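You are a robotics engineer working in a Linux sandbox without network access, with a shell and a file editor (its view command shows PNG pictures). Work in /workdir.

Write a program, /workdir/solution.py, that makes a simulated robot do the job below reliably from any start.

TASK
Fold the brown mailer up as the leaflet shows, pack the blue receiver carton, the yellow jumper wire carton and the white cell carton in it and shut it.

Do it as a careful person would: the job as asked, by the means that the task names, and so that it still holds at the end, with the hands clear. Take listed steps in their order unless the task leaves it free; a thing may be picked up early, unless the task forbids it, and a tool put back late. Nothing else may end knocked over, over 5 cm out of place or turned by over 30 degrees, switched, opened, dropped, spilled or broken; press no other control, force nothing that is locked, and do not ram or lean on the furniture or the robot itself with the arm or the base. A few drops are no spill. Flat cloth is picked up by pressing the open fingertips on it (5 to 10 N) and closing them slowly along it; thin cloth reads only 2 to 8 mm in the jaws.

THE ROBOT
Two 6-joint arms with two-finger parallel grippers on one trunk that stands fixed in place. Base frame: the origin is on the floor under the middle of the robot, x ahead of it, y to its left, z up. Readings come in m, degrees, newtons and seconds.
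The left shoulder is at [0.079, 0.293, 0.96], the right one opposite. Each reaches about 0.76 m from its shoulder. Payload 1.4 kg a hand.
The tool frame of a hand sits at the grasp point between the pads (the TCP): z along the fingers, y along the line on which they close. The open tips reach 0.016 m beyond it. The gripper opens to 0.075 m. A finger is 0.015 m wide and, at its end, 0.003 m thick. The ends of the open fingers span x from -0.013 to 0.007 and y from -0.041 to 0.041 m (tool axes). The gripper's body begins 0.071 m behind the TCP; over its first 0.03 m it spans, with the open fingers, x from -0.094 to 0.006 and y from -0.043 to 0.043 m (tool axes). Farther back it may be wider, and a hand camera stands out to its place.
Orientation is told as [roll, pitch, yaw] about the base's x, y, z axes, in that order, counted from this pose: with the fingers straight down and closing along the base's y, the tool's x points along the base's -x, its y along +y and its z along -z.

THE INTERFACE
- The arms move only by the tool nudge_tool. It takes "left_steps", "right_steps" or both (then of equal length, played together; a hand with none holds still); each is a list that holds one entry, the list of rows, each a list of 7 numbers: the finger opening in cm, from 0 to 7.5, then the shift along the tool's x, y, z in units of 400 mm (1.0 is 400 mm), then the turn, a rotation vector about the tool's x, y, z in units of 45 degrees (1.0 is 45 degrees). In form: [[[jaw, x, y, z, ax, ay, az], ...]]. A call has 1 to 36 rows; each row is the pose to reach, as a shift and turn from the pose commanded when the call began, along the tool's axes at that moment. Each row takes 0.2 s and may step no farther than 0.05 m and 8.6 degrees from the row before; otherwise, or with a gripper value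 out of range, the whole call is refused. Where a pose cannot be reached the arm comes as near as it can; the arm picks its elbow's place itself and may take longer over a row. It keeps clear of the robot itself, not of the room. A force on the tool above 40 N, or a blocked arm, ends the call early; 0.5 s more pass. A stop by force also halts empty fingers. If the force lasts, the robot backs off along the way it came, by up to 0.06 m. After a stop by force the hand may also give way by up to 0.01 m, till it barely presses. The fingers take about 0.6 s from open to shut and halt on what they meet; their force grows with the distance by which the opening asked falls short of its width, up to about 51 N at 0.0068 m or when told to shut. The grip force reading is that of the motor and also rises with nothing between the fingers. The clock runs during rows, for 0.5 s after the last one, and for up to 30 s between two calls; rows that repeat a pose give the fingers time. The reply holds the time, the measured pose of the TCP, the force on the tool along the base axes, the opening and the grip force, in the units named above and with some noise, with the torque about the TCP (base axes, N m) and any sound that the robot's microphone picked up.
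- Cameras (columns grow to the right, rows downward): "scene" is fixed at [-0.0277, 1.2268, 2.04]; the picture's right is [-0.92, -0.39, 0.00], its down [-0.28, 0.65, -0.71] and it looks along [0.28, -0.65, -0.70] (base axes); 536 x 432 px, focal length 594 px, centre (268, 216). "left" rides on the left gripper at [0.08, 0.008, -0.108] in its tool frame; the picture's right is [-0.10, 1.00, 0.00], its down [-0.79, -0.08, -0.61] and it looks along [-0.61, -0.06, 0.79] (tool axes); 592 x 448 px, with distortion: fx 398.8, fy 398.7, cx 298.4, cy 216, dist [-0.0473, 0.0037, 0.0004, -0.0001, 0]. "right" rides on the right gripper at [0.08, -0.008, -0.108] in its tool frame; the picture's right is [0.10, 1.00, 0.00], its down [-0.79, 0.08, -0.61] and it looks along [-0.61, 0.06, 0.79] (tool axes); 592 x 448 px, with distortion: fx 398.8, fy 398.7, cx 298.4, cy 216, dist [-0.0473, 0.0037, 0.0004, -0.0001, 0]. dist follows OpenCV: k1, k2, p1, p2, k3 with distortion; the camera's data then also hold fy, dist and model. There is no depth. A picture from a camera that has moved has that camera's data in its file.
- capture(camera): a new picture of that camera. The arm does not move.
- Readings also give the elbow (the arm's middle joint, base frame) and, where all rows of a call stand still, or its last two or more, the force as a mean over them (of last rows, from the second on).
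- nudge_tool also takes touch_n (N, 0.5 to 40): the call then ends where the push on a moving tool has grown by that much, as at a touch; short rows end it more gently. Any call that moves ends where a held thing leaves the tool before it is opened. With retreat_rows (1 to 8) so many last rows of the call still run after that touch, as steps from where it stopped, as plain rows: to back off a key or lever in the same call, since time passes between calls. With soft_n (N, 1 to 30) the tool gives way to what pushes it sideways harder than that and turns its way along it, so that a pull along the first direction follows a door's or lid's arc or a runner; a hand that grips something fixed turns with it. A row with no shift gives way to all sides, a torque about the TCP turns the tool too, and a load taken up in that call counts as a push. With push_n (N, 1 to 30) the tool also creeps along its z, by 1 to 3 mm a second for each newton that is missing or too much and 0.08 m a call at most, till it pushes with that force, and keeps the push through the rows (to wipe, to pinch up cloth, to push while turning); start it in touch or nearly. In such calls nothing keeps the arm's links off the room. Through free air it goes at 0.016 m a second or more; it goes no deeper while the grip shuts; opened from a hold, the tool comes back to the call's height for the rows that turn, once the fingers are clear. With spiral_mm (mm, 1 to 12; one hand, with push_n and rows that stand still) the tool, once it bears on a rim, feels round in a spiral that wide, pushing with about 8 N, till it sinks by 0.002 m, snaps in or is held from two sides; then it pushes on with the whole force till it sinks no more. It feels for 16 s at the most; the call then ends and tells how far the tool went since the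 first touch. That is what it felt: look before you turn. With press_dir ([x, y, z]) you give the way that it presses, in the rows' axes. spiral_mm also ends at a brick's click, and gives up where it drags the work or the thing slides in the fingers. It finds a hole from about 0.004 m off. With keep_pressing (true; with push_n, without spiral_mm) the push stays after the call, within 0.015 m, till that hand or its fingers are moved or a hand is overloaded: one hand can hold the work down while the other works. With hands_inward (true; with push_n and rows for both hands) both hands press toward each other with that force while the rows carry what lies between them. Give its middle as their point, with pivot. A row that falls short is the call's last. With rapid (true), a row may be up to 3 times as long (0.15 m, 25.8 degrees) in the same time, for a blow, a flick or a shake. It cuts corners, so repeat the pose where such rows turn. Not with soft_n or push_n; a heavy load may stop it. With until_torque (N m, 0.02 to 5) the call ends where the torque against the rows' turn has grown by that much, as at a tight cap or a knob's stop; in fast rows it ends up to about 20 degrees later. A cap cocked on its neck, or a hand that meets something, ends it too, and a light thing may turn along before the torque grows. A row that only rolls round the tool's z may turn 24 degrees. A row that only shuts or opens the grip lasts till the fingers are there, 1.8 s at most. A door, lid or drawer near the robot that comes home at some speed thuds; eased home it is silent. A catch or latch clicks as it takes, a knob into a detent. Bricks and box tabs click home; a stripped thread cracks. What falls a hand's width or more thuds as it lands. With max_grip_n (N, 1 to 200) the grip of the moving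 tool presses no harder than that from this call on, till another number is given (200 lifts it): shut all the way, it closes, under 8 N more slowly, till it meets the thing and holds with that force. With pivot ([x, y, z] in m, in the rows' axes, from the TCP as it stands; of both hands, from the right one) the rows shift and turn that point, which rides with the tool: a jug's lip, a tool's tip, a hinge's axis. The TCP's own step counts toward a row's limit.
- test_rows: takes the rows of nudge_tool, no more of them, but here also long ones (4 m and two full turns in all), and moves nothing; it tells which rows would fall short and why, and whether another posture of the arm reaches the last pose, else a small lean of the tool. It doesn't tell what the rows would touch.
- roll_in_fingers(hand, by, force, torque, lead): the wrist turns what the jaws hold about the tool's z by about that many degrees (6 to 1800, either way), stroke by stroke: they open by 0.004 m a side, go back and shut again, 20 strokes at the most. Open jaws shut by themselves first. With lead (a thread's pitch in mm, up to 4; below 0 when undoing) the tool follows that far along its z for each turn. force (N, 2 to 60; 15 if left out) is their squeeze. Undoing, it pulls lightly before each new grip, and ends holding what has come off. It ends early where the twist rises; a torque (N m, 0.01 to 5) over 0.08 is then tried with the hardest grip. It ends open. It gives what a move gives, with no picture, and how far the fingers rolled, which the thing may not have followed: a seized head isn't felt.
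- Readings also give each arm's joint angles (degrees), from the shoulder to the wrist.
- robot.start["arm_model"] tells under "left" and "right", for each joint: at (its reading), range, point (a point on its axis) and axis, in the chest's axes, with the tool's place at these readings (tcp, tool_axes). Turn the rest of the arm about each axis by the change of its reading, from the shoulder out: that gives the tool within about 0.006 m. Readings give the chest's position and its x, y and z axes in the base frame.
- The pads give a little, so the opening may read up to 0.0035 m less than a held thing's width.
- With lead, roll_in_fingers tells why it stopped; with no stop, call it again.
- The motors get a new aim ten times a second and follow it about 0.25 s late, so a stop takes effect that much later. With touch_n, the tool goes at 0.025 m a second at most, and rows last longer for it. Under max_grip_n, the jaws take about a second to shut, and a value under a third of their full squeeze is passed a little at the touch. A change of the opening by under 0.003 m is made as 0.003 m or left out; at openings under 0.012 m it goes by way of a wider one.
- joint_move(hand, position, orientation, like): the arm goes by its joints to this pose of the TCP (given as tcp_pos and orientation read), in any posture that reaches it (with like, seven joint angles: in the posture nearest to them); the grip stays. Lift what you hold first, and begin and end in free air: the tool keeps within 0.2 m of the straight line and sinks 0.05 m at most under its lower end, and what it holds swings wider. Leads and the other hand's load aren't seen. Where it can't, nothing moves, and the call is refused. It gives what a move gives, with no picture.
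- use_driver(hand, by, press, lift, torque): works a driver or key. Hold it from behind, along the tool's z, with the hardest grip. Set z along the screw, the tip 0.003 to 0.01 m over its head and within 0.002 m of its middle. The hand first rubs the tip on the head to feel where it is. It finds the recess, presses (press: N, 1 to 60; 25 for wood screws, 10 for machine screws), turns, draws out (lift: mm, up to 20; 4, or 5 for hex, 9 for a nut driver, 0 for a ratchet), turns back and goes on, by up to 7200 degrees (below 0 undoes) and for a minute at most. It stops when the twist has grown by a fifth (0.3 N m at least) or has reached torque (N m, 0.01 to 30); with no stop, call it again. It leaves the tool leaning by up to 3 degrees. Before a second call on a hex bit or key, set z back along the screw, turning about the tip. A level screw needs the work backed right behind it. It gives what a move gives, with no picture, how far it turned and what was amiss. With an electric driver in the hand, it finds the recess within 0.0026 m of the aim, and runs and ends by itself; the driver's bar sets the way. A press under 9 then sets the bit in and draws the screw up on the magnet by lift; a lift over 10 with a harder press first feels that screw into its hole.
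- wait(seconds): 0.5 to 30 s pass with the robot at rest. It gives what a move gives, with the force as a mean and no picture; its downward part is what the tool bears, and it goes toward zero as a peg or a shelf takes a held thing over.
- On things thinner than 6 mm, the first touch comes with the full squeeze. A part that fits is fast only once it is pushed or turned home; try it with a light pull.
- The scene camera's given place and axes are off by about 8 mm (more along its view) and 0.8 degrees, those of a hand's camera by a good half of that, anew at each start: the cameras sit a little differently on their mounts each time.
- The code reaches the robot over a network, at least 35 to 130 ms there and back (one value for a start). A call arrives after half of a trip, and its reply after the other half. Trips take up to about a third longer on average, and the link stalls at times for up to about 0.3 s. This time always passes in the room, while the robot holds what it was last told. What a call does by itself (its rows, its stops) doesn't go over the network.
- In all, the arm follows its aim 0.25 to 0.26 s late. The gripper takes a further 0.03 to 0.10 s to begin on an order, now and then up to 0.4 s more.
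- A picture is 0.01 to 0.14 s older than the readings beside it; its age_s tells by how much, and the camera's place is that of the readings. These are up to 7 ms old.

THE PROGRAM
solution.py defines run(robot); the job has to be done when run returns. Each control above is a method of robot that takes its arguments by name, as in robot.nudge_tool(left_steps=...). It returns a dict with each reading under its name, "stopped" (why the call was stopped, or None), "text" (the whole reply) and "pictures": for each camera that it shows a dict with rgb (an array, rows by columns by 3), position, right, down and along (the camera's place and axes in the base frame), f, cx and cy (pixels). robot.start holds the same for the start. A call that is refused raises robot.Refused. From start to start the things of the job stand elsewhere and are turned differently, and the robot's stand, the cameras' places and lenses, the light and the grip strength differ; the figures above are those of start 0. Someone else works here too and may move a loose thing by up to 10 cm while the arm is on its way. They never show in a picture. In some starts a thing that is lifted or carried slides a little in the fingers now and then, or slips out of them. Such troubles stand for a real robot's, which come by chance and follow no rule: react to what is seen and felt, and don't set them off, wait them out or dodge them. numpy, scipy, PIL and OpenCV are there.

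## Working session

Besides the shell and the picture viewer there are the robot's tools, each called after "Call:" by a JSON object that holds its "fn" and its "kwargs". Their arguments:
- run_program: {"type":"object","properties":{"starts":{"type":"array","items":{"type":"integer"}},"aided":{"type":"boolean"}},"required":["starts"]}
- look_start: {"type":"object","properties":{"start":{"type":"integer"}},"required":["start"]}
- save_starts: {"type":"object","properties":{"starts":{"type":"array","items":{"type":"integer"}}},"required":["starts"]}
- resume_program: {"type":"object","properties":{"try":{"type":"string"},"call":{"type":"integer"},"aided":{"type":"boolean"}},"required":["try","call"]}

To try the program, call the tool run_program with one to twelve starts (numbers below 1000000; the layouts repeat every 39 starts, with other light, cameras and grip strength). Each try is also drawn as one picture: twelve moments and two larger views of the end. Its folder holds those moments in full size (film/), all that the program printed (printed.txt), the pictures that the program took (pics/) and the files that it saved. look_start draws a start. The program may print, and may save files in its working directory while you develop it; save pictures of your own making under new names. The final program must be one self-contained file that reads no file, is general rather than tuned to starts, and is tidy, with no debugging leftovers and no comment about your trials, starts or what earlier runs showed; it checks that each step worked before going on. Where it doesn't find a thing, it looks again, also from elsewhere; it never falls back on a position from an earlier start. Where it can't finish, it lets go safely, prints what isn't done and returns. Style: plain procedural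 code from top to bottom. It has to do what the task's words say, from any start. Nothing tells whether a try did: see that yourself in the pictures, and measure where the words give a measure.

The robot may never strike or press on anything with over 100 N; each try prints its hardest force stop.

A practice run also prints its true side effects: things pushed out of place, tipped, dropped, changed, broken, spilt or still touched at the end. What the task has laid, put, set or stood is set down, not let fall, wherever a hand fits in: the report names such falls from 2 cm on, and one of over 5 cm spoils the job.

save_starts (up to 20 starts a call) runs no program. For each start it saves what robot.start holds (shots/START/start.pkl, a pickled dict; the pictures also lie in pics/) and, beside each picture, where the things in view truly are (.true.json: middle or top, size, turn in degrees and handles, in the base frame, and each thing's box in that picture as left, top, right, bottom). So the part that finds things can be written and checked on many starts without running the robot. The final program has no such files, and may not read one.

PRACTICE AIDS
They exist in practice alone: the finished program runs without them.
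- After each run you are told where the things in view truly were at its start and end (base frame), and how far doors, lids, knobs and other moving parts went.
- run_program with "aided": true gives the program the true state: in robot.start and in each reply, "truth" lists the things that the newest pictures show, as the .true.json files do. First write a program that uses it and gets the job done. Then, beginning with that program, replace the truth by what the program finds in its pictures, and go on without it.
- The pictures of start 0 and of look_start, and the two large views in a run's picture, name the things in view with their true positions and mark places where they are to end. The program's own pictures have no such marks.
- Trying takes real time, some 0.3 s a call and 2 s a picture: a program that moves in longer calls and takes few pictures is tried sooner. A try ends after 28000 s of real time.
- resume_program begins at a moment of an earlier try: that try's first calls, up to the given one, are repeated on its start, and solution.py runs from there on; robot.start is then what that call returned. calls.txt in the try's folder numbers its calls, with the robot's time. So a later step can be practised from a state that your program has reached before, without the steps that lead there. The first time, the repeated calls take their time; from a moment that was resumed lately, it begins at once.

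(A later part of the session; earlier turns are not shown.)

View /workdir/v/a.png

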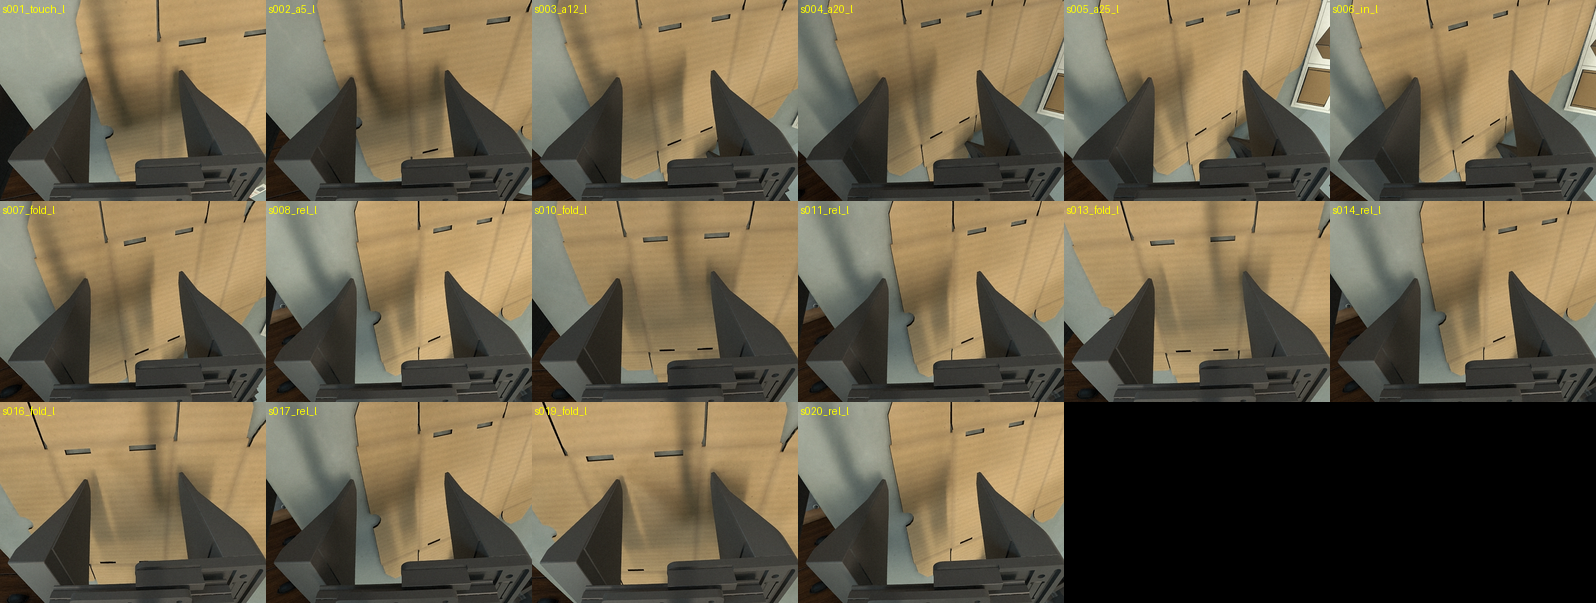

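```bash
cd /workdir; cat src/a_core.py
```

```text
import numpy as np
import cv2
from scipy.ndimage import map_coordinates
from scipy.optimize import least_squares
from scipy.spatial.transform import Rotation

HANDS = ("left", "right")
SIDE = {"left": -1, "right": 1}
TABLE = 0.740
BOARD = 0.003
TIP = np.array([0.0, 0.0, 0.016])
DOWN = np.diag([-1.0, 1.0, -1.0])
JOINTS = [0, 1, 3, 4, 5, 6]
STIFFNESS = np.array([80.0, 80.0, 80.0, 10.0, 10.0, 10.0])
X, Y, Z = np.eye(3)

world = {}
arms = {}


class Unfinished(Exception):
    """A step that could not be done."""


# ---------------------------------------------------------------- geometry

def turn(vector):
    """The rotation matrix of a rotation vector."""
    return cv2.Rodrigues(np.asarray(vector, float))[0]


def spin(axis, degrees):
    return turn(np.asarray(axis, float) * np.radians(degrees))


def turn_of(matrix):
    return Rotation.from_matrix(matrix).as_rotvec()


def unit(vector):
    vector = np.asarray(vector, float)
    return vector / np.linalg.norm(vector, axis=-1, keepdims=True)


def frame(axes=np.eye(3), origin=(0, 0, 0)):
    result = np.eye(4)
    result[:3, :3] = axes
    result[:3, 3] = origin
    return result


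def place(pose, points):
    return np.asarray(points, float) @ pose[:3, :3].T + pose[:3, 3]


def flat_frame(x, y, angle, z=TABLE):
    return frame(turn(Z * angle), (x, y, z))


def heading(pose):
    return np.arctan2(pose[1, 0], pose[0, 0])


def wrap(angle):
    return (angle + np.pi) % (2 * np.pi) - np.pi


def blend(a, b, share):
    step = turn_of(b[:3, :3] @ a[:3, :3].T)
    return frame(turn(step * share) @ a[:3, :3], a[:3, 3] + share * (b[:3, 3] - a[:3, 3]))


def gap(a, b):
    """Distance in m and angle in degrees between two poses."""
    return (np.linalg.norm(a[:3, 3] - b[:3, 3]),
            np.degrees(np.linalg.norm(turn_of(a[:3, :3] @ b[:3, :3].T))))


def shifted(pose, step):
    return frame(pose[:3, :3], pose[:3, 3] + step)


# -------------------------------------------------------------- kinematics

def forward(hand, q, jacobian=False):
    """The pose of the fingertips at the joint angles q."""
    arm = arms[hand]
    axes, origin = np.eye(3), np.zeros(3)
    points, lines = np.empty((6, 3)), np.empty((6, 3))
    for i in range(6):
        point, line = arm["point"][i], arm["axis"][i]
        points[i], lines[i] = axes @ point + origin, axes @ line
        axes = axes @ turn(line * (q[i] - arm["at"][i]))
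        origin = points[i] - axes @ point
    pose = frame(axes, origin) @ arm["home"]
    if jacobian:
        return pose, np.vstack([np.cross(lines, pose[:3, 3] - points).T, lines.T])
    return pose


def inverse(hand, pose, q):
    """Joint angles near q for a pose of the fingertips, and by how much they miss it."""
    low, high = arms[hand]["range"].T
    weight = np.array([1, 1, 1, 0.1, 0.1, 0.1])
    q = np.array(q, float)
    for _ in range(40):
        now, jacobian = forward(hand, q, True)
        error = weight * np.r_[pose[:3, 3] - now[:3, 3], turn_of(pose[:3, :3] @ now[:3, :3].T)]
        if np.linalg.norm(error) < 1e-5:
            break
        jacobian = jacobian * weight[:, None]
        push = jacobian.T @ error
        jacobian[:, ((q <= low) & (push < 0)) | ((q >= high) & (push > 0))] = 0
        step = jacobian.T @ np.linalg.solve(jacobian @ jacobian.T + 1e-5 * np.eye(6), error)
        if np.abs(step).max() < 1e-6:
            break
        q = np.clip(q + step * min(1, 0.3 / np.abs(step).max()), low, high)
    return q, np.linalg.norm(error)


def read_pose(hand):
    reply = world["reply"]
    axes = Rotation.from_euler("xyz", reply[hand + "_orientation"], degrees=True).as_matrix() @ DOWN
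    return frame(axes, reply[hand + "_tcp_pos"] + axes @ TIP)


def read_joints(hand):
    q = np.radians(np.array(world["reply"][hand + "_joint angles"])[JOINTS])
    return inverse(hand, read_pose(hand), q)[0]


def true_pose(hand):
    """Where the fingertips are, by the readings and the calibration."""
    return forward(hand, read_joints(hand) + arms[hand]["offset"])


def set_up(robot):
    world.update(robot=robot, reply=robot.start)
    chest = np.array([0.0, 0.0, round(robot.start["chest position"][2], 3)])
    for hand in HANDS:
        model = robot.start["arm_model"][hand]
        axes = Rotation.from_matrix(np.array(model["tool_axes"]).T).as_matrix()
        arms[hand] = arm = {
            "at": np.radians(np.array(model["at"])[JOINTS]),
            "range": np.radians(np.array(model["range"])[JOINTS]),
            "point": np.array(model["point"])[JOINTS] + chest,
            "axis": unit(np.array(model["axis"])[JOINTS]),
            "home": frame(axes, model["tcp"] + chest + axes @ TIP),
            "offset": np.zeros(6),
            "friction": np.radians([0.35, 1.3, 1.0, 1.3, 1.1, 1.0]),
            "sag": np.zeros(6),
            "lead": np.zeros(6),
            "force": np.zeros(3),
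            "jaw": 0.075,
            "mount": camera_mount(hand),
            "lags": [],
        }
        arm["q"] = read_joints(hand)
        arm["goal"] = arm["sent"] = forward(hand, arm["q"])


def camera_mount(hand):
    """The nominal pose of a hand's camera in the frame of the fingertips."""
    side = SIDE[hand]
    right, along = unit([0.1 * side, 1.0, 0.0]), unit([-0.6094, 0.0609 * side, 0.7905])
    axes = Rotation.from_matrix(np.array([right, np.cross(along, right), along]).T).as_matrix()
    return frame(axes, np.array([0.08, -0.008 * side, -0.108]) - TIP)


# ------------------------------------------------------------------ motion

def send(aims, **options):
    """Plays lists of (commanded pose, opening), one for each moving hand."""
    count = max(len(rows) for rows in aims.values())
    aims = {hand: rows + rows[-1:] * (count - len(rows)) for hand, rows in aims.items()}
    to_tcp = frame(origin=-TIP)
    for first in range(0, count, 36):
        steps = {}
        for hand, rows in aims.items():
            back = np.linalg.inv(arms[hand]["sent"] @ to_tcp)
            steps[hand + "_steps"] = [[]]
            for pose, jaw in rows[first:first + 36]:
                step = back @ pose @ to_tcp
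                row = np.r_[100 * jaw, step[:3, 3] / 0.4, turn_of(step[:3, :3]) / np.radians(45)]
                steps[hand + "_steps"][0].append(row.tolist())
                arms[hand]["sent"], arms[hand]["jaw"] = pose, jaw
        world["reply"] = world["robot"].nudge_tool(**steps, **options)
        if world["reply"]["stopped"]:
            return False
    return True


def command(hand):
    """The pose to ask for, so that the soft joints come to rest at their goal and bear the wanted force."""
    arm = arms[hand]
    low, high = arm["range"].T
    strain = forward(hand, arm["q"], True)[1][:3].T @ arm["force"] / STIFFNESS
    q = arm["q"] - arm["offset"] + arm["lead"] + arm["sag"] + strain
    return forward(hand, np.clip(q, low + 0.002, high - 0.002))


def plan(hand, stops, speed, jaw):
    """Rows through poses or (pose, force) pairs, with a lead on each joint that makes up for its friction."""
    arm = arms[hand]
    rows = []
    for stop in stops:
        pose, force = stop if isinstance(stop, tuple) else (stop, np.zeros(3))
        begin, before = arm["goal"], arm.get("force", np.zeros(3))
        distance, angle = gap(begin, pose)
        count = int(np.ceil(max(1, distance / (0.2 * speed) - 0.01, angle / 5.5, np.linalg.norm(force - before) / 3)))
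        for share in np.arange(1, count + 1) / count:
            q = inverse(hand, blend(begin, pose, share), arm["q"])[0]
            limit = np.maximum(arm["friction"], np.abs(arm["lead"]))
            arm["lead"] = np.clip(arm["lead"] + 8 * (q - arm["q"]), -limit, limit)
            if np.abs(q - arm["q"]).max() > 1e-3:
                arm["lead"] = np.clip(arm["lead"], -arm["friction"], arm["friction"])
            arm["q"], arm["force"] = q, before + share * (force - before)
            rows.append((command(hand), jaw))
        arm["goal"] = pose
    return rows


def within_steps(aims):
    """Splits rows, for all hands alike, wherever one would step too far."""
    count = max(len(rows) for rows in aims.values())
    result = {hand: [] for hand in aims}
    last = {hand: arms[hand]["sent"] for hand in aims}
    for i in range(count):
        now = {hand: rows[min(i, len(rows) - 1)] for hand, rows in aims.items()}
        parts = max(int(np.ceil((np.array(gap(last[hand], now[hand][0])) / (0.045, 8.0)).max())) for hand in aims)
        parts = max(parts, 1)
        for hand, (pose, jaw) in now.items():
            result[hand] += [(blend(last[hand], pose, (k + 1) / parts), jaw) for k in range(parts)]
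            last[hand] = pose
    return result


def move(paths, speed=0.15, jaw=None, rest=0, **options):
    """Takes the fingertips of one hand or both through lists of poses."""
    aims = {}
    for hand, poses in paths.items():
        opening = jaw.get(hand) if isinstance(jaw, dict) else jaw
        rows = plan(hand, poses, speed, arms[hand]["jaw"] if opening is None else opening)
        aims[hand] = rows
    aims = {hand: rows + rows[-1:] * rest for hand, rows in within_steps(aims).items()}
    return send(aims, **options)


def settle(*hands, within=0.0012):
    """Corrects what friction has left of a move through free air."""
    for _ in range(4):
        aims = {}
        for hand in hands:
            arm = arms[hand]
            if gap(true_pose(hand), forward(hand, arm["q"]))[0] < within:
                continue
            error = arm["q"] - arm["offset"] - read_joints(hand)
            held = (arm["lead"] + error) * np.sign(error)
            fresh = np.sign(error) * np.maximum(held, 0.85 * arm["friction"])
            arm["lead"] = np.where(np.abs(error) > np.radians(0.1), fresh, arm["lead"] * 0.8)
            aims[hand] = [(command(hand), arm["jaw"])]
        if not aims:
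            return
        send({hand: rows + rows[-1:] * 2 for hand, rows in within_steps(aims).items()})


def reachable(hand, poses, margin=3.0):
    """Whether the arm can go straight through the poses and stay clear of its joints' limits."""
    arm = arms[hand]
    q, begin = arm["q"], arm["goal"]
    low, high = arm["range"].T
    for pose in poses:
        for share in (0.25, 0.5, 0.75, 1.0):
            q, miss = inverse(hand, blend(begin, pose, share), q)
            if miss > 1e-4:
                return False
        if np.minimum(q - low, high - q).min() < np.radians(margin):
            return False
        begin = pose
    return True


def tool(position, yaw=0.0, pitch=0.0, roll=0.0):
    """A pose of the fingertips: straight down, then rolled, pitched and turned."""
    return frame(spin(Z, yaw) @ spin(Y, pitch) @ spin(X, roll) @ DOWN, position)
```

```bash
cd /workdir; cat src/b_vision.py src/c_calib.py; cat dev.py; cat last.sh; cat build.py; cat e.py
```

```text
# ----------------------------------------------------------------- cameras

def take(name):
    """A picture with its lens and, for a hand's camera, the joint angles that go with it."""
    data = world["robot"].capture(camera=name)["pictures"][name]
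    return view_of(name, data)


def view_of(name, data):
    axes = Rotation.from_matrix(np.array([data["right"], data["down"], data["along"]]).T).as_matrix()
    view = {"name": name, "rgb": np.asarray(data["rgb"]), "pose": frame(axes, data["position"]),
            "focal": np.array([data["f"], data.get("fy", data["f"])]),
            "centre": np.array([data["cx"], data["cy"]]) - 0.5,
            "lens": np.array(data.get("dist", np.zeros(5)), float)}
    if name in HANDS:
        arm = arms[name]
        view["q"] = inverse(name, view["pose"] @ np.linalg.inv(camera_mount(name)), read_joints(name))[0]
        view["jaw"] = world["reply"][name + "_grip_width"]
        view["pose"] = forward(name, view["q"] + arm["offset"]) @ arm["mount"]
    elif "scene" in world:
        view["pose"] = world["scene"]
    view["free"] = free_pixels(view)
    return view


def project(view, points, pose=None):
    pose = view["pose"] if pose is None else pose
    local = (np.asarray(points) - pose[:3, 3]) @ pose[:3, :3]
    depth = np.maximum(local[..., 2], 1e-3)
    x, y = local[..., 0] / depth, local[..., 1] / depth
    square = np.minimum(x * x + y * y, 2.0)
    k1, k2, p1, p2, k3 = view["lens"]
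    gain = 1 + square * (k1 + square * (k2 + square * k3))
    bent = np.stack([x * gain + 2 * p1 * x * y + p2 * (square + 2 * x * x),
                     y * gain + 2 * p2 * x * y + p1 * (square + 2 * y * y)], -1)
    return bent * view["focal"] + view["centre"]


def sample(image, pixels, outside=np.nan, order=1):
    return map_coordinates(image, [pixels[..., 1], pixels[..., 0]], order=order, cval=outside)


FINGER = np.array([(0.0065, 0.0, 0.0), (0.0065, 0.0025, 0.0), (-0.006, 0.0, 0.0), (-0.006, 0.0025, 0.0),
                   (0.0065, 0.0, -0.075), (0.0065, 0.027, -0.072), (-0.075, 0.0, -0.062), (-0.075, 0.027, -0.062)])


def finger_corners(jaw):
    return [(FINGER + (0, jaw / 2, 0)) * (1, side, 1) for side in (-1, 1)]


def free_pixels(view):
    """Zero where the camera's own gripper may be in the picture."""
    free = np.ones(view["rgb"].shape[:2], np.uint8)
    if view["name"] in HANDS:
        arm = arms[view["name"]]
        body = [(x, y, -0.072) for x in (0.004, -0.09) for y in (-0.06, 0.06)] + [(0.004, y, -0.1) for y in (-0.06, 0.06)]
        for corners in finger_corners(view["jaw"]) + [np.array(body)]:
            pixels = project(view, corners, arm["mount"]).clip(-2000, 2000)
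            cv2.fillConvexPoly(free, cv2.convexHull(pixels.round().astype(np.int32)), 0)
        width = 7 if arm.get("calibrated") else 41
        free = cv2.erode(free, cv2.getStructuringElement(cv2.MORPH_ELLIPSE, (width, width)))
    return free


def top_view(view, image, xs, ys, z, pose=np.eye(4)):
    """An image as seen on a level grid; NaN where the camera doesn't see the grid."""
    gx, gy = np.meshgrid(xs, ys)
    pixels = project(view, place(pose, np.stack([gx, gy, np.full_like(gx, z)], -1)))
    return np.where(sample(view["free"], pixels, 0, 0) > 0, sample(image, pixels), np.nan)


def warmth(view, blur=0.8):
    """Log of red over blue: about 0.45 on card and 0 on the table."""
    rgb = cv2.GaussianBlur(view["rgb"].astype(np.float32), (0, 0), blur) + 4
    return np.log(rgb[..., 0] / rgb[..., 2])


def card_votes(view):
    """+1 where the picture has the card's colour, -1 on plain grey, 0 where it can't tell."""
    rgb = cv2.GaussianBlur(view["rgb"].astype(np.float32), (0, 0), 1.0) + 4
    warm, red = np.log(rgb[..., 0] / rgb[..., 2]), np.log(rgb[..., 0] / rgb[..., 1])
    lit = rgb[..., 1] > 0.45 * np.percentile(rgb[..., 1], 80)
    card = (warm > 0.2) & (warm < 0.7) & (red > 0) & (red < 0.27)
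    return np.where(lit, np.where(card, 1.0, -1.0), 0.0).astype(np.float32)


# --------------------------------------------------------------- the blank
# Its frame: the middle of the base's underside, x to the right wall, y to the lid.

HALF_OUTLINE = np.array([
    (10, -116.6), (87.3, -116.6), (87.3, -114.8), (111, -113.5), (135.6, -100), (135.6, -61), (132, -58),
    (90, -58), (90, -55.5), (153.9, -55.5), (153.9, -52.3), (220.3, -48.3), (220.3, 48.3), (153.9, 52.3),
    (153.9, 55.5), (90, 55.5), (90, 58), (132, 58), (135.6, 61), (135.6, 100), (111, 113.5), (87.3, 114.8),
    (80, 118), (90, 120), (101, 125.5), (111, 133), (122, 146), (133, 164), (133, 196), (81, 215.5),
    (81, 222), (76, 222), (76, 265), (71, 277), (60, 281.5), (0, 281.5)]) / 1000
OUTLINE = np.vstack([HALF_OUTLINE, HALF_OUTLINE[::-1] * (-1, 1)])
SLOT = np.array([(82, 17), (82, 39), (86.5, 39), (86.5, 17)]) / 1000


def outline_marks():
    """Points along the blank's cut edges and slots, with their outward directions."""
    edges = list(zip(HALF_OUTLINE, HALF_OUTLINE[1:]))
    for slot in (SLOT, SLOT[::-1] * (1, -1)):
        edges += list(zip(slot, np.roll(slot, -1, 0)))
    points, outward = [], []
    for a, b in edges:
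        length = np.linalg.norm(b - a)
        if length < 0.008 or 0.055 < abs(a[1]) < 0.059 and a[1] == b[1]:
            continue
        for along in np.arange(0.003, length - 0.0029, 0.005):
            for side in (1, -1):
                points.append(np.r_[(a + (b - a) * along / length) * (side, 1), BOARD])
                outward.append(np.array([(b[1] - a[1]) * side, a[0] - b[0], 0]) / length)
    return np.array(points), np.array(outward)


def search_blank(views):
    """The flat blank's rough pose and how well it fits, by matching its shape to the card's colour."""
    cell = 0.005
    xs, ys = np.arange(-0.15, 1.0, cell), np.arange(-0.5, 0.8, cell)
    votes = sum(np.nan_to_num(top_view(v, card_votes(v), xs, ys, TABLE + BOARD)) for v in views)
    votes = np.clip(votes, -1, 1).astype(np.float32)
    half, best = 64, (-1, None)
    for angle in np.radians(np.arange(0, 360, 3)):
        shape = np.zeros((2 * half + 1,) * 2, np.uint8)
        corners = OUTLINE @ turn(Z * angle)[:2, :2].T / cell + half
        cv2.fillPoly(shape, [(corners * 16).round().astype(np.int32)], 1, shift=4)
        rim = cv2.dilate(shape, np.ones((9, 9), np.uint8)) - shape
        pattern = (0.5 * shape / shape.sum() - 0.5 * rim / rim.sum()).astype(np.float32)
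        _, score, _, (i, j) = cv2.minMaxLoc(cv2.matchTemplate(votes, pattern, cv2.TM_CCORR))
        if score > best[0]:
            best = (score, flat_frame(xs[i + half], ys[j + half], angle))
    return best[1], best[0]


def find_edges(view, image, points, outward, reach, least, pose=None):
    """Seeks a fall of the image across each mark; gives the marks found, their pixels and directions."""
    pixels = project(view, points, pose)
    along = project(view, points + np.cross(Z, outward) * 1e-3, pose) - pixels
    across = unit(along[:, ::-1] * (1, -1) + 1e-9)
    across *= np.sign(((project(view, points + outward * 1e-3, pose) - pixels) * across).sum(1))[:, None]
    steps = np.arange(-reach - 1, reach + 1.01, 0.25)
    line = pixels[:, None] + steps[:, None] * across[:, None]
    profile = sample(image, line)
    fall = np.nan_to_num(profile[:, :-8] - profile[:, 8:]) * sample(view["free"], line[:, 4:-4], 0, 0)
    index = fall.argmax(1)
    found = (fall.max(1) > least) & (index > 0) & (index < fall.shape[1] - 1)
    found &= sample(view["free"], pixels, 0, 0) > 0
    return found, (pixels + steps[4:-4][index][:, None] * across)[found], across[found]


def nudged(pose, change):
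    return frame(turn(change[:3]) @ pose[:3, :3], pose[:3, 3] + change[3:])


def fit_camera(view, blank, reaches=(30, 18, 10, 5, 3, 2)):
    """Fits the camera's pose to the blank's edges; keeps the edges found in the view."""
    rgb = cv2.GaussianBlur(view["rgb"].astype(np.float32), (0, 0), 0.8)
    image = rgb[..., 0] - rgb[..., 2]
    marks, outward = outline_marks()
    points, outward = place(blank, marks), outward @ blank[:3, :3].T
    pose = view["pose"]
    for reach in reaches:
        found, pixels, across = find_edges(view, image, points, outward, reach, 12, pose)
        if found.sum() < 30:
            return False

        def misses(change):
            now = nudged(pose, change)
            prior = np.r_[turn_of(now[:3, :3] @ view["pose"][:3, :3].T) / 0.03, (now - view["pose"])[:3, 3] / 0.008]
            return np.r_[((project(view, points[found], now) - pixels) * across).sum(1), prior * reach / 4]

        fit = least_squares(misses, np.zeros(6), loss="cauchy", f_scale=max(0.5, reach / 4))
        pose = nudged(pose, fit.x)
    good = np.abs(fit.fun[:-6]) < 1.2
    view.update(fitted=pose, marks=marks[found][good], pixels=pixels[good], across=across[good])
    seen = sample(view["free"], project(view, points, pose), 0, 0).sum()
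    return good.sum() > max(40, 0.55 * seen)


def fingertip_pixels(views):
    """Where the two open fingers end in a hand's pictures."""
    grey = np.percentile([view["rgb"].astype(np.float32).mean(2) for view in views], 70, axis=0)
    mount = camera_mount(views[0]["name"])
    tips = []
    for corners in finger_corners(views[0]["jaw"]):
        u, v = project(views[0], corners[0], mount).round().astype(int)
        patch = cv2.resize(grey[v - 35:v + 55, u - 45:u + 45], None, fx=4, fy=4, interpolation=cv2.INTER_CUBIC)
        dark = patch < (np.percentile(patch[240:], 10) + np.median(patch[:80])) / 2
        _, labels, stats, _ = cv2.connectedComponentsWithStats(dark.astype(np.uint8))
        rows, columns = np.nonzero(labels == 1 + stats[1:, cv2.CC_STAT_AREA].argmax())
        end = np.argsort(rows, kind="stable")[:600]
        tips.append((np.array([columns[end].mean(), rows[end].mean()]) + 0.5) / 4 - 0.5 + (u - 45, v - 35))
    return np.array(tips)
# ------------------------------------------------------------- calibration

def park_pose(hand):
    side = SIDE[hand]
    return tool((0.25, -0.36 * side, 0.93), yaw=15 * side)


def go(hand, *poses, speed=0.2, jaw=None, rest=0):
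    return move({hand: list(poses)}, speed, jaw, rest)


def synchronise(hand):
    """Makes the pose that the arm is commanded to known, by a joint move to where it stands."""
    arm = arms[hand]
    q = read_joints(hand)
    pose = forward(hand, q)
    angles = Rotation.from_matrix(pose[:3, :3] @ DOWN).as_euler("xyz", degrees=True)
    world["reply"] = world["robot"].joint_move(hand=hand, position=place(pose, -TIP).tolist(),
                                               orientation=angles.tolist(),
                                               like=world["reply"][hand + "_joint angles"])
    arm.update(sent=pose, q=q + arm["offset"], lead=np.zeros(6))
    arm["goal"] = forward(hand, arm["q"])


def looking_pose(hand, target, distance, yaw, pitch, roll=0.0):
    """A pose from which the hand's camera has the target in the clear part of its picture."""
    camera = tool((0, 0, 0), yaw, pitch, roll) @ arms[hand]["mount"]
    sight = camera[:3, :3] @ unit([0, -0.2, 1])
    return tool(target - distance * sight - camera[:3, 3], yaw, pitch, roll)


def bearing(hand, point):
    base = arms[hand]["point"][0]
    return np.degrees(np.arctan2(point[1] - base[1], point[0] - base[0]))


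def survey(hand, blank):
    """Pictures of the flat blank from varied postures."""
    arm = arms[hand]
    target = place(blank, (0, 0.03, BOARD))
    views = []
    for yaw, pitch, roll, distance in ((0, 5, 0, 0.36), (-55, 0, 15, 0.26), (-25, -15, -15, 0.30),
                                       (10, 20, 0, 0.24), (30, -10, 15, 0.32), (65, 5, -10, 0.26)):
        for share in (1.0, 0.7, 0.4, 0.0):
            pose = looking_pose(hand, target, distance, bearing(hand, target) + share * yaw,
                                share * pitch - 12 * (1 - share), share * roll)
            if pose[2, 3] > TABLE + 0.04 and reachable(hand, [pose]):
                before = arm["q"]
                go(hand, pose, speed=0.2, jaw=0.075, rest=3)
                arm["lags"].append((np.sign(arm["lead"]) * (np.abs(arm["lead"]) > 0.9 * arm["friction"]),
                                    inverse(hand, arm["sent"], arm["q"])[0] - read_joints(hand)))
                view = take(hand)
                if fit_camera(view, blank):
                    views.append(view)
                break
    return views


def learn_friction(hand):
    """Friction and sag of each joint, from how far it stayed behind its commands."""
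    arm = arms[hand]
    ways, lags = np.array(arm["lags"]).transpose(1, 2, 0)
    for joint, (way, lag) in enumerate(zip(ways, lags)):
        terms = np.vstack([np.c_[way, np.ones(len(way))][way != 0], np.eye(2)])
        values = np.r_[lag[way != 0], arm["friction"][joint], arm["sag"][joint]]
        arm["friction"][joint], arm["sag"][joint] = np.linalg.lstsq(terms, values, rcond=None)[0]


def calibrate(views, blank):
    """Finds the joints' zero errors, the cameras' mounts and the blank's pose from pictures of it."""
    hands = [hand for hand in HANDS if any(view["name"] == hand for view in views)]
    own = {hand: [view for view in views if view["name"] == hand] for hand in hands}
    tips = {hand: fingertip_pixels(own[hand]) for hand in hands}
    tip_marks = np.array([(0.0047, side * (0.0375 + 0.0012), 0) for side in (-1, 1)])
    middle = np.array([0, 0.03, BOARD])

    def unpack(values):
        parts = dict(zip(hands, values[3:].reshape(-1, 12)))
        moved = flat_frame(blank[0, 3] + values[0], blank[1, 3] + values[1], heading(blank) + values[2])
        return moved, {hand: (part[:6], nudged(camera_mount(hand), part[6:]), part) for hand, part in parts.items()}

    def misses(values):
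        moved, parts = unpack(values)
        result = []
        for hand, (offset, mount, part) in parts.items():
            result += [part[:6] / 0.025, part[6:9] / 0.006, part[9:] / 0.003,
                       (project(own[hand][0], tip_marks, mount) - tips[hand]).ravel() / 0.5]
            for view in own[hand]:
                error = np.linalg.inv(moved) @ forward(hand, view["q"] + offset) @ mount @ view["sees"]
                result += [(place(error, middle) - middle) / 0.0008, turn_of(error[:3, :3]) / 0.005]
        return np.concatenate(result)

    for view in views:
        view.setdefault("sees", np.linalg.inv(view["fitted"]) @ blank)
    fit = least_squares(misses, np.zeros(3 + 12 * len(hands)), loss="soft_l1", f_scale=2.0, x_scale=0.01)
    moved, parts = unpack(fit.x)
    for hand, (offset, mount, _) in parts.items():
        arm = arms[hand]
        arm["q"] = arm["q"] - arm["offset"] + offset
        arm.update(offset=offset, mount=mount, calibrated=True, goal=forward(hand, arm["q"]))
    world["calibration"] = np.sqrt(np.mean(fit.fun ** 2))
    return moved
# ---- development helpers (not part of the final program)
import pickle,os,sys,time as _time,traceback
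np.set_printoptions(precision=4,suppress=True,linewidth=200)
_LOG=open('log.txt','a')
def log(*a): print(*a,file=_LOG,flush=True)
class Proxy:
    def __init__(s,robot,n=0): s.r=robot;s.n=n;s.start=robot.start;s.Refused=robot.Refused;s.truth={}
    def __getattr__(s,name):
        f=getattr(s.r,name)
        def call(**k):
            s.n+=1; r=f(**k)
            for t in r.get('truth') or []: s.truth[t['name']]=dict(t,n=s.n)
            x=[l for l in r['text'].split('\n') if not l.startswith(('time_s','left_','right_','chest','taken','left joints allow','right joints allow'))]
            if (x or r.get('stopped')) and name!='test_rows': log('  !',s.n,r.get('stopped') or '',' / '.join(x)[:300])
            return r
        return call
def checkpoint(name):
    n=world['robot'].n
    pickle.dump((n,{k:v for k,v in world.items() if k!='robot'},arms),open(f'ck_{name}.pkl','wb')); log('CK',name,n)
def restore(robot,run,name):
    import glob
    n,w,a=pickle.load(open(glob.glob(f'/workdir/runs/{run:03d}_*/ck_{name}.pkl')[0],'rb'))
    world.update(w);arms.update(a);world['robot']=Proxy(robot,n)
_SN=[0]
def snap(tag,*cams):
    out=[]
    for c in cams or ('scene',):
        v=take(c);_SN[0]+=1;out.append(v)
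        cv2.imwrite(f's{_SN[0]:03d}_{tag}_{c[0]}.png',v['rgb'][:,:,::-1]); pickle.dump(v,open(f's{_SN[0]:03d}.pkl','wb'))
    log(tag,angles()); return out
def angles():
    T=world['robot'].truth; n=world['robot'].n
    s=' '.join(''.join(w[0] for w in k.split()[2:])+('d' if k.endswith('lid') else '')+('g' if k.endswith('wing') else '')+'=%.0f'%t['now'] for k,t in sorted(T.items()) if 'now' in t and t['n']>n-4 and abs(t['now'])>0.6)
    m=T.get('brown mailer')
    return s+(f" | {m['centre']} {m['yaw']} t{m['tilt']}" if m else '')
def where(hand,B=None):
    p=true_pose(hand); g=arms[hand]['goal']
    if B is not None: p=np.linalg.inv(B)@p; g=np.linalg.inv(B)@g
    return f"{hand[0]} at {np.round(p[:3,3]*1000,1)} goal {np.round(g[:3,3]*1000,1)} dq {np.round(np.degrees(inverse(hand,arms[hand]['sent'],arms[hand]['q'])[0]-read_joints(hand)),1)} F {world['reply'][hand+'_contact_force']}"
def test(paths):
    to_tcp=frame(origin=-TIP);steps={}
    for hand,poses in paths.items():
        back=np.linalg.inv(arms[hand]['sent']@to_tcp);rows=[]
        for pose in poses:
            q=inverse(hand,pose,arms[hand]['q'])[0]; step=back@forward(hand,q-arms[hand]['offset'])@to_tcp
            rows.append(np.r_[100*arms[hand]['jaw'],step[:3,3]/0.4,turn_of(step[:3,:3])/np.radians(45)].tolist())
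        steps[hand+'_steps']=[rows]
    return world['robot'].test_rows(**steps)['text']
#!/bin/bash
# usage: last.sh [cols scale [glob]]
d=$(ls -d /workdir/runs/* | tail -1); echo $d; cat $d/log.txt | cut -c1-${W:-220} | tail -${N:-70}; tail -8 $d/printed.txt | cut -c1-200
[ -n "$1" ] && python3 /workdir/mont.py $1 $2 $(ls $d/${3:-s*.png})
import sys,glob
def lib(): return '\n\n'.join(open(f).read() for f in sorted(glob.glob('/workdir/src/*.py')))
if __name__=='__main__':
    open('/workdir/solution.py','w').write(lib()+''.join('\n\n'+open(f).read() for f in sys.argv[1:]))
def run(robot):
    restore(robot,7,'cal'); B=world['box']; H=np.degrees(heading(B))+90; V=lambda *v: B[:3,:3]@np.array(v,float)
    hp=lambda z: tool(place(B,(0.15,0.03,z)),80,-15)
    go('right',hp(0.06),hp(0.015),jaw=0.0,rest=2); go('right',hp(0.005),(hp(0.004),-14*Z),speed=0.04,rest=2); log(where('right',B))
    def L(y,z,lean=10,x=-0.065):
        p=tool(place(B,(x,y,z)),H-90,0,lean); return shifted(p,p[:3,1]*0.0375)
    log(test({'left':[L(-0.128,0.06),L(-0.128,0.0),L(-0.10,0.03,35),L(-0.05,0.04,10),L(0,0.03,0)]}))
    go('left',L(-0.128,0.06),L(-0.128,0.01),jaw=0.075,rest=2); settle('left'); go('left',L(-0.127,0.001),(L(-0.125,0.0),-1*Z),speed=0.03,rest=1); log(where('left',B))
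    go('left',(L(-0.117,0.0),-1*Z),(L(-0.117,0.0),V(0,5,0)),speed=0.03,rest=1); log(where('left',B)); snap('touch','left')
    def arc(a,r,f,lean):
        c,s=np.cos(np.radians(a)),np.sin(np.radians(a)); return (L(-0.054-r*c,r*s,lean),V(0,f*c,-f*s))
    for a,lean in ((5,10),(12,18),(20,28),(25,35)):
        go('left',arc(a,0.063,5,lean),speed=0.03,rest=1); log(where('left',B)); snap(f'a{a}','left')
    go('left',L(-0.09,0.022,35),speed=0.03,rest=1); log(where('left',B)); snap('in','left')
    for y,z,lean in ((-0.075,0.025,25),(-0.056,0.04,0),(-0.03,0.04,0),(-0.012,0.025,0),(-0.008,0.012,0)):
        go('left',L(-0.085,0.04,10),L(y,max(z,0.04),lean),L(y,z,lean),speed=0.05,rest=2); log(where('left',B)); snap(f'fold','left')
        go('left',L(y-0.01,0.04,lean),L(-0.125,0.02,25),speed=0.05,rest=3); snap('rel','left'); world['robot'].wait(seconds=5); snap('rel5','scene')
```

View /workdir/v/mosaic.png

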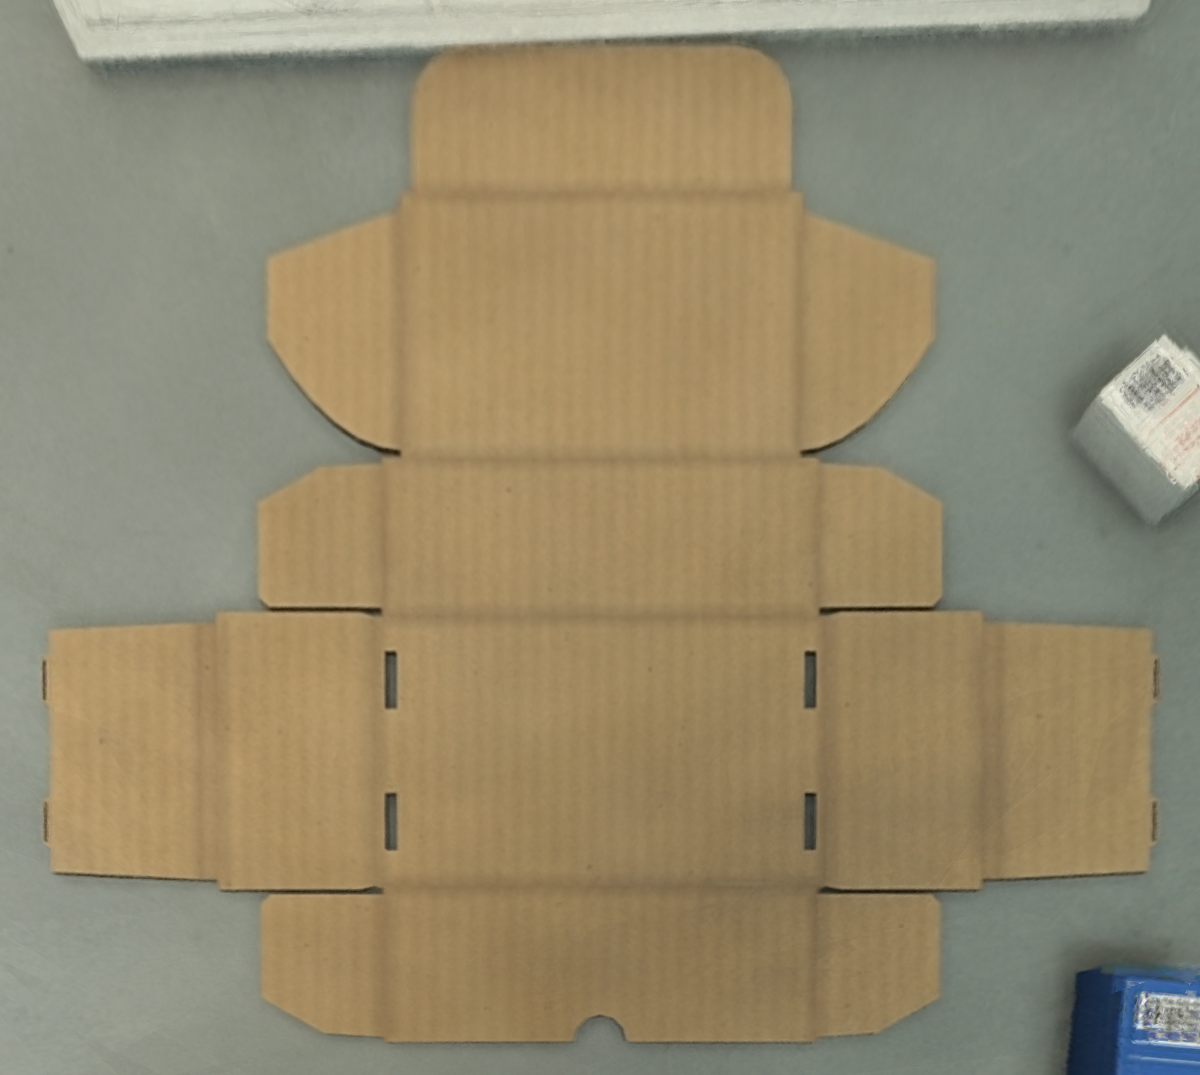

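View /workdir/start0/pics/000_scene.png

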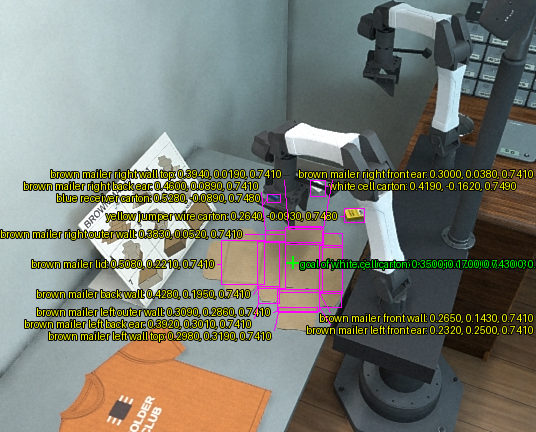

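```bash
cd /workdir; ls v runs runs/013_start2 | head -120; cat shots/2/pics/000_scene.true.json | head -c 6000
```

```text
runs:
003_start2
004_start2
005_start2
006_start2
007_start2
008_start2
009_start2
010_start2
011_start2
012_start2
013_start2

runs/013_start2:
calls.txt
film
film.png
log.txt
pics
printed.txt
s001.pkl
s001_touch_l.png
s002.pkl
s002_a5_l.png
s003.pkl
s003_a12_l.png
s004.pkl
s004_a20_l.png
s005.pkl
s005_a25_l.png
s006.pkl
s006_in_l.png
s007.pkl
s007_fold_l.png
s008.pkl
s008_rel_l.png
s009.pkl
s009_rel5_s.png
s010.pkl
s010_fold_l.png
s011.pkl
s011_rel_l.png
s012.pkl
s012_rel5_s.png
s013.pkl
s013_fold_l.png
s014.pkl
s014_rel_l.png
s015.pkl
s015_rel5_s.png
s016.pkl
s016_fold_l.png
s017.pkl
s017_rel_l.png
s018.pkl
s018_rel5_s.png
s019.pkl
s019_fold_l.png
s020.pkl
s020_rel_l.png
s021.pkl
s021_rel5_s.png
solution.py

v:
a.png
leaf.png
lefts.png
mosaic.png
scenes0.png
scenes1.png
scenes2.png
scenes3.png
{"time_s": 0.0, "things": [{"name": "brown mailer", "centre": [0.432, 0.118, 0.741], "size": [0.181, 0.108, 0.003], "yaw": -93.0, "tilt": 0, "foot_top_z": [0.74, 0.743], "box": [196, 243, 278, 307]}, {"name": "blue receiver carton", "centre": [0.301, -0.089, 0.748], "size": [0.042, 0.062, 0.017], "yaw": 82.0, "tilt": 0, "foot_top_z": [0.74, 0.757], "box": [310, 219, 341, 241]}, {"name": "brown mailer inside", "top": [0.436, 0.118, 0.743], "size": [0.137, 0.081], "yaw": -93.0}, {"name": "yellow jumper wire carton", "centre": [0.376, -0.183, 0.748], "size": [0.038, 0.07, 0.016], "yaw": 23.0, "tilt": 0, "foot_top_z": [0.74, 0.756], "box": [299, 193, 316, 213]}, {"name": "white cell carton", "centre": [0.542, -0.108, 0.749], "size": [0.036, 0.05, 0.018], "yaw": 130.0, "tilt": 0, "foot_top_z": [0.74, 0.758], "box": [222, 197, 245, 213]}, {"name": "brown mailer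 front wall", "centre": [0.347, 0.122, 0.741], "moves": "turns", "axis": [0.05, 1.0, 0.0], "pivot": [0.378, 0.121, 0.741], "now": 0.0, "shut_open": [90.0, 0.0], "box": [244, 255, 305, 315]}, {"name": "brown mailer right inner wall", "centre": [0.423, -0.073, 0.741], "handles": [[0.421, -0.097, 0.741]], "moves": "turns", "axis": [-1.0, 0.05, 0.0], "pivot": [0.424, -0.042, 0.741], "now": 0.0, "shut_open": [90.0, 0.0], "box": [249, 213, 298, 237]}, {"name": "brown mailer left front ear", "centre": [0.354, 0.233, 0.741], "handles": [[0.359, 0.251, 0.741]], "moves": "turns", "axis": [1.0, -0.05, 0.0], "pivot": [0.351, 0.21, 0.741], "now": -0.0, "shut_open": [90.0, 0.0], "box": [235, 306, 272, 330]}, {"name": "brown mailer right front ear", "centre": [0.343, 0.011, 0.741], "handles": [[0.346, -0.007, 0.741]], "moves": "turns", "axis": [-1.0, 0.05, 0.0], "pivot": [0.342, 0.035, 0.741], "now": -0.0, "shut_open": [90.0, 0.0], "box": [280, 244, 307, 262]}, {"name": "brown mailer right wall top", "centre": [0.424, -0.039, 0.741], "moves": "turns", "axis": [-1.0, 0.05, 0.0], "pivot": [0.424, -0.036, 0.741], "now": 0.0, "shut_open": [90.0, 0.0], "box": [248, 227, 289, 239]}, {"name": "brown mailer left outer wall", "centre": [0.438, 0.24, 0.741], "moves": "turns", "axis": [1.0, -0.05, 0.0], "pivot": [0.437, 0.209, 0.741], "now": -0.0, "shut_open": [90.0, 0.0], "box": [179, 292, 243, 329]}, {"name": "brown mailer right outer wall", "centre": [0.426, -0.004, 0.741], "moves": "turns", "axis": [-1.0, 0.05, 0.0], "pivot": [0.428, 0.027, 0.741], "now": -0.0, "shut_open": [90.0, 0.0], "box": [235, 227, 290, 255]}, {"name": "brown mailer left wall top", "centre": [0.44, 0.275, 0.741], "moves": "turns", "axis": [1.0, -0.05, 0.0], "pivot": [0.44, 0.272, 0.741], "now": 0.0, "shut_open": [90.0,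 0.0], "box": [180, 312, 227, 329]}, {"name": "brown mailer back wall", "centre": [0.518, 0.114, 0.741], "moves": "turns", "axis": [-0.05, -1.0, 0.0], "pivot": [0.486, 0.115, 0.741], "now": -0.0, "shut_open": [90.0, 0.0], "box": [170, 237, 234, 291]}, {"name": "brown mailer left inner wall", "centre": [0.442, 0.309, 0.741], "handles": [[0.443, 0.333, 0.741]], "moves": "turns", "axis": [1.0, -0.05, 0.0], "pivot": [0.44, 0.278, 0.741], "now": 0.0, "shut_open": [90.0, 0.0], "box": [164, 314, 226, 352]}, {"name": "brown mailer right back ear", "centre": [0.511, 0.003, 0.741], "handles": [[0.506, -0.015, 0.741]], "moves": "turns", "axis": [-1.0, 0.05, 0.0], "pivot": [0.514, 0.026, 0.741], "now": 0.0, "shut_open": [90.0, 0.0], "box": [211, 227, 242, 243]}]}
```

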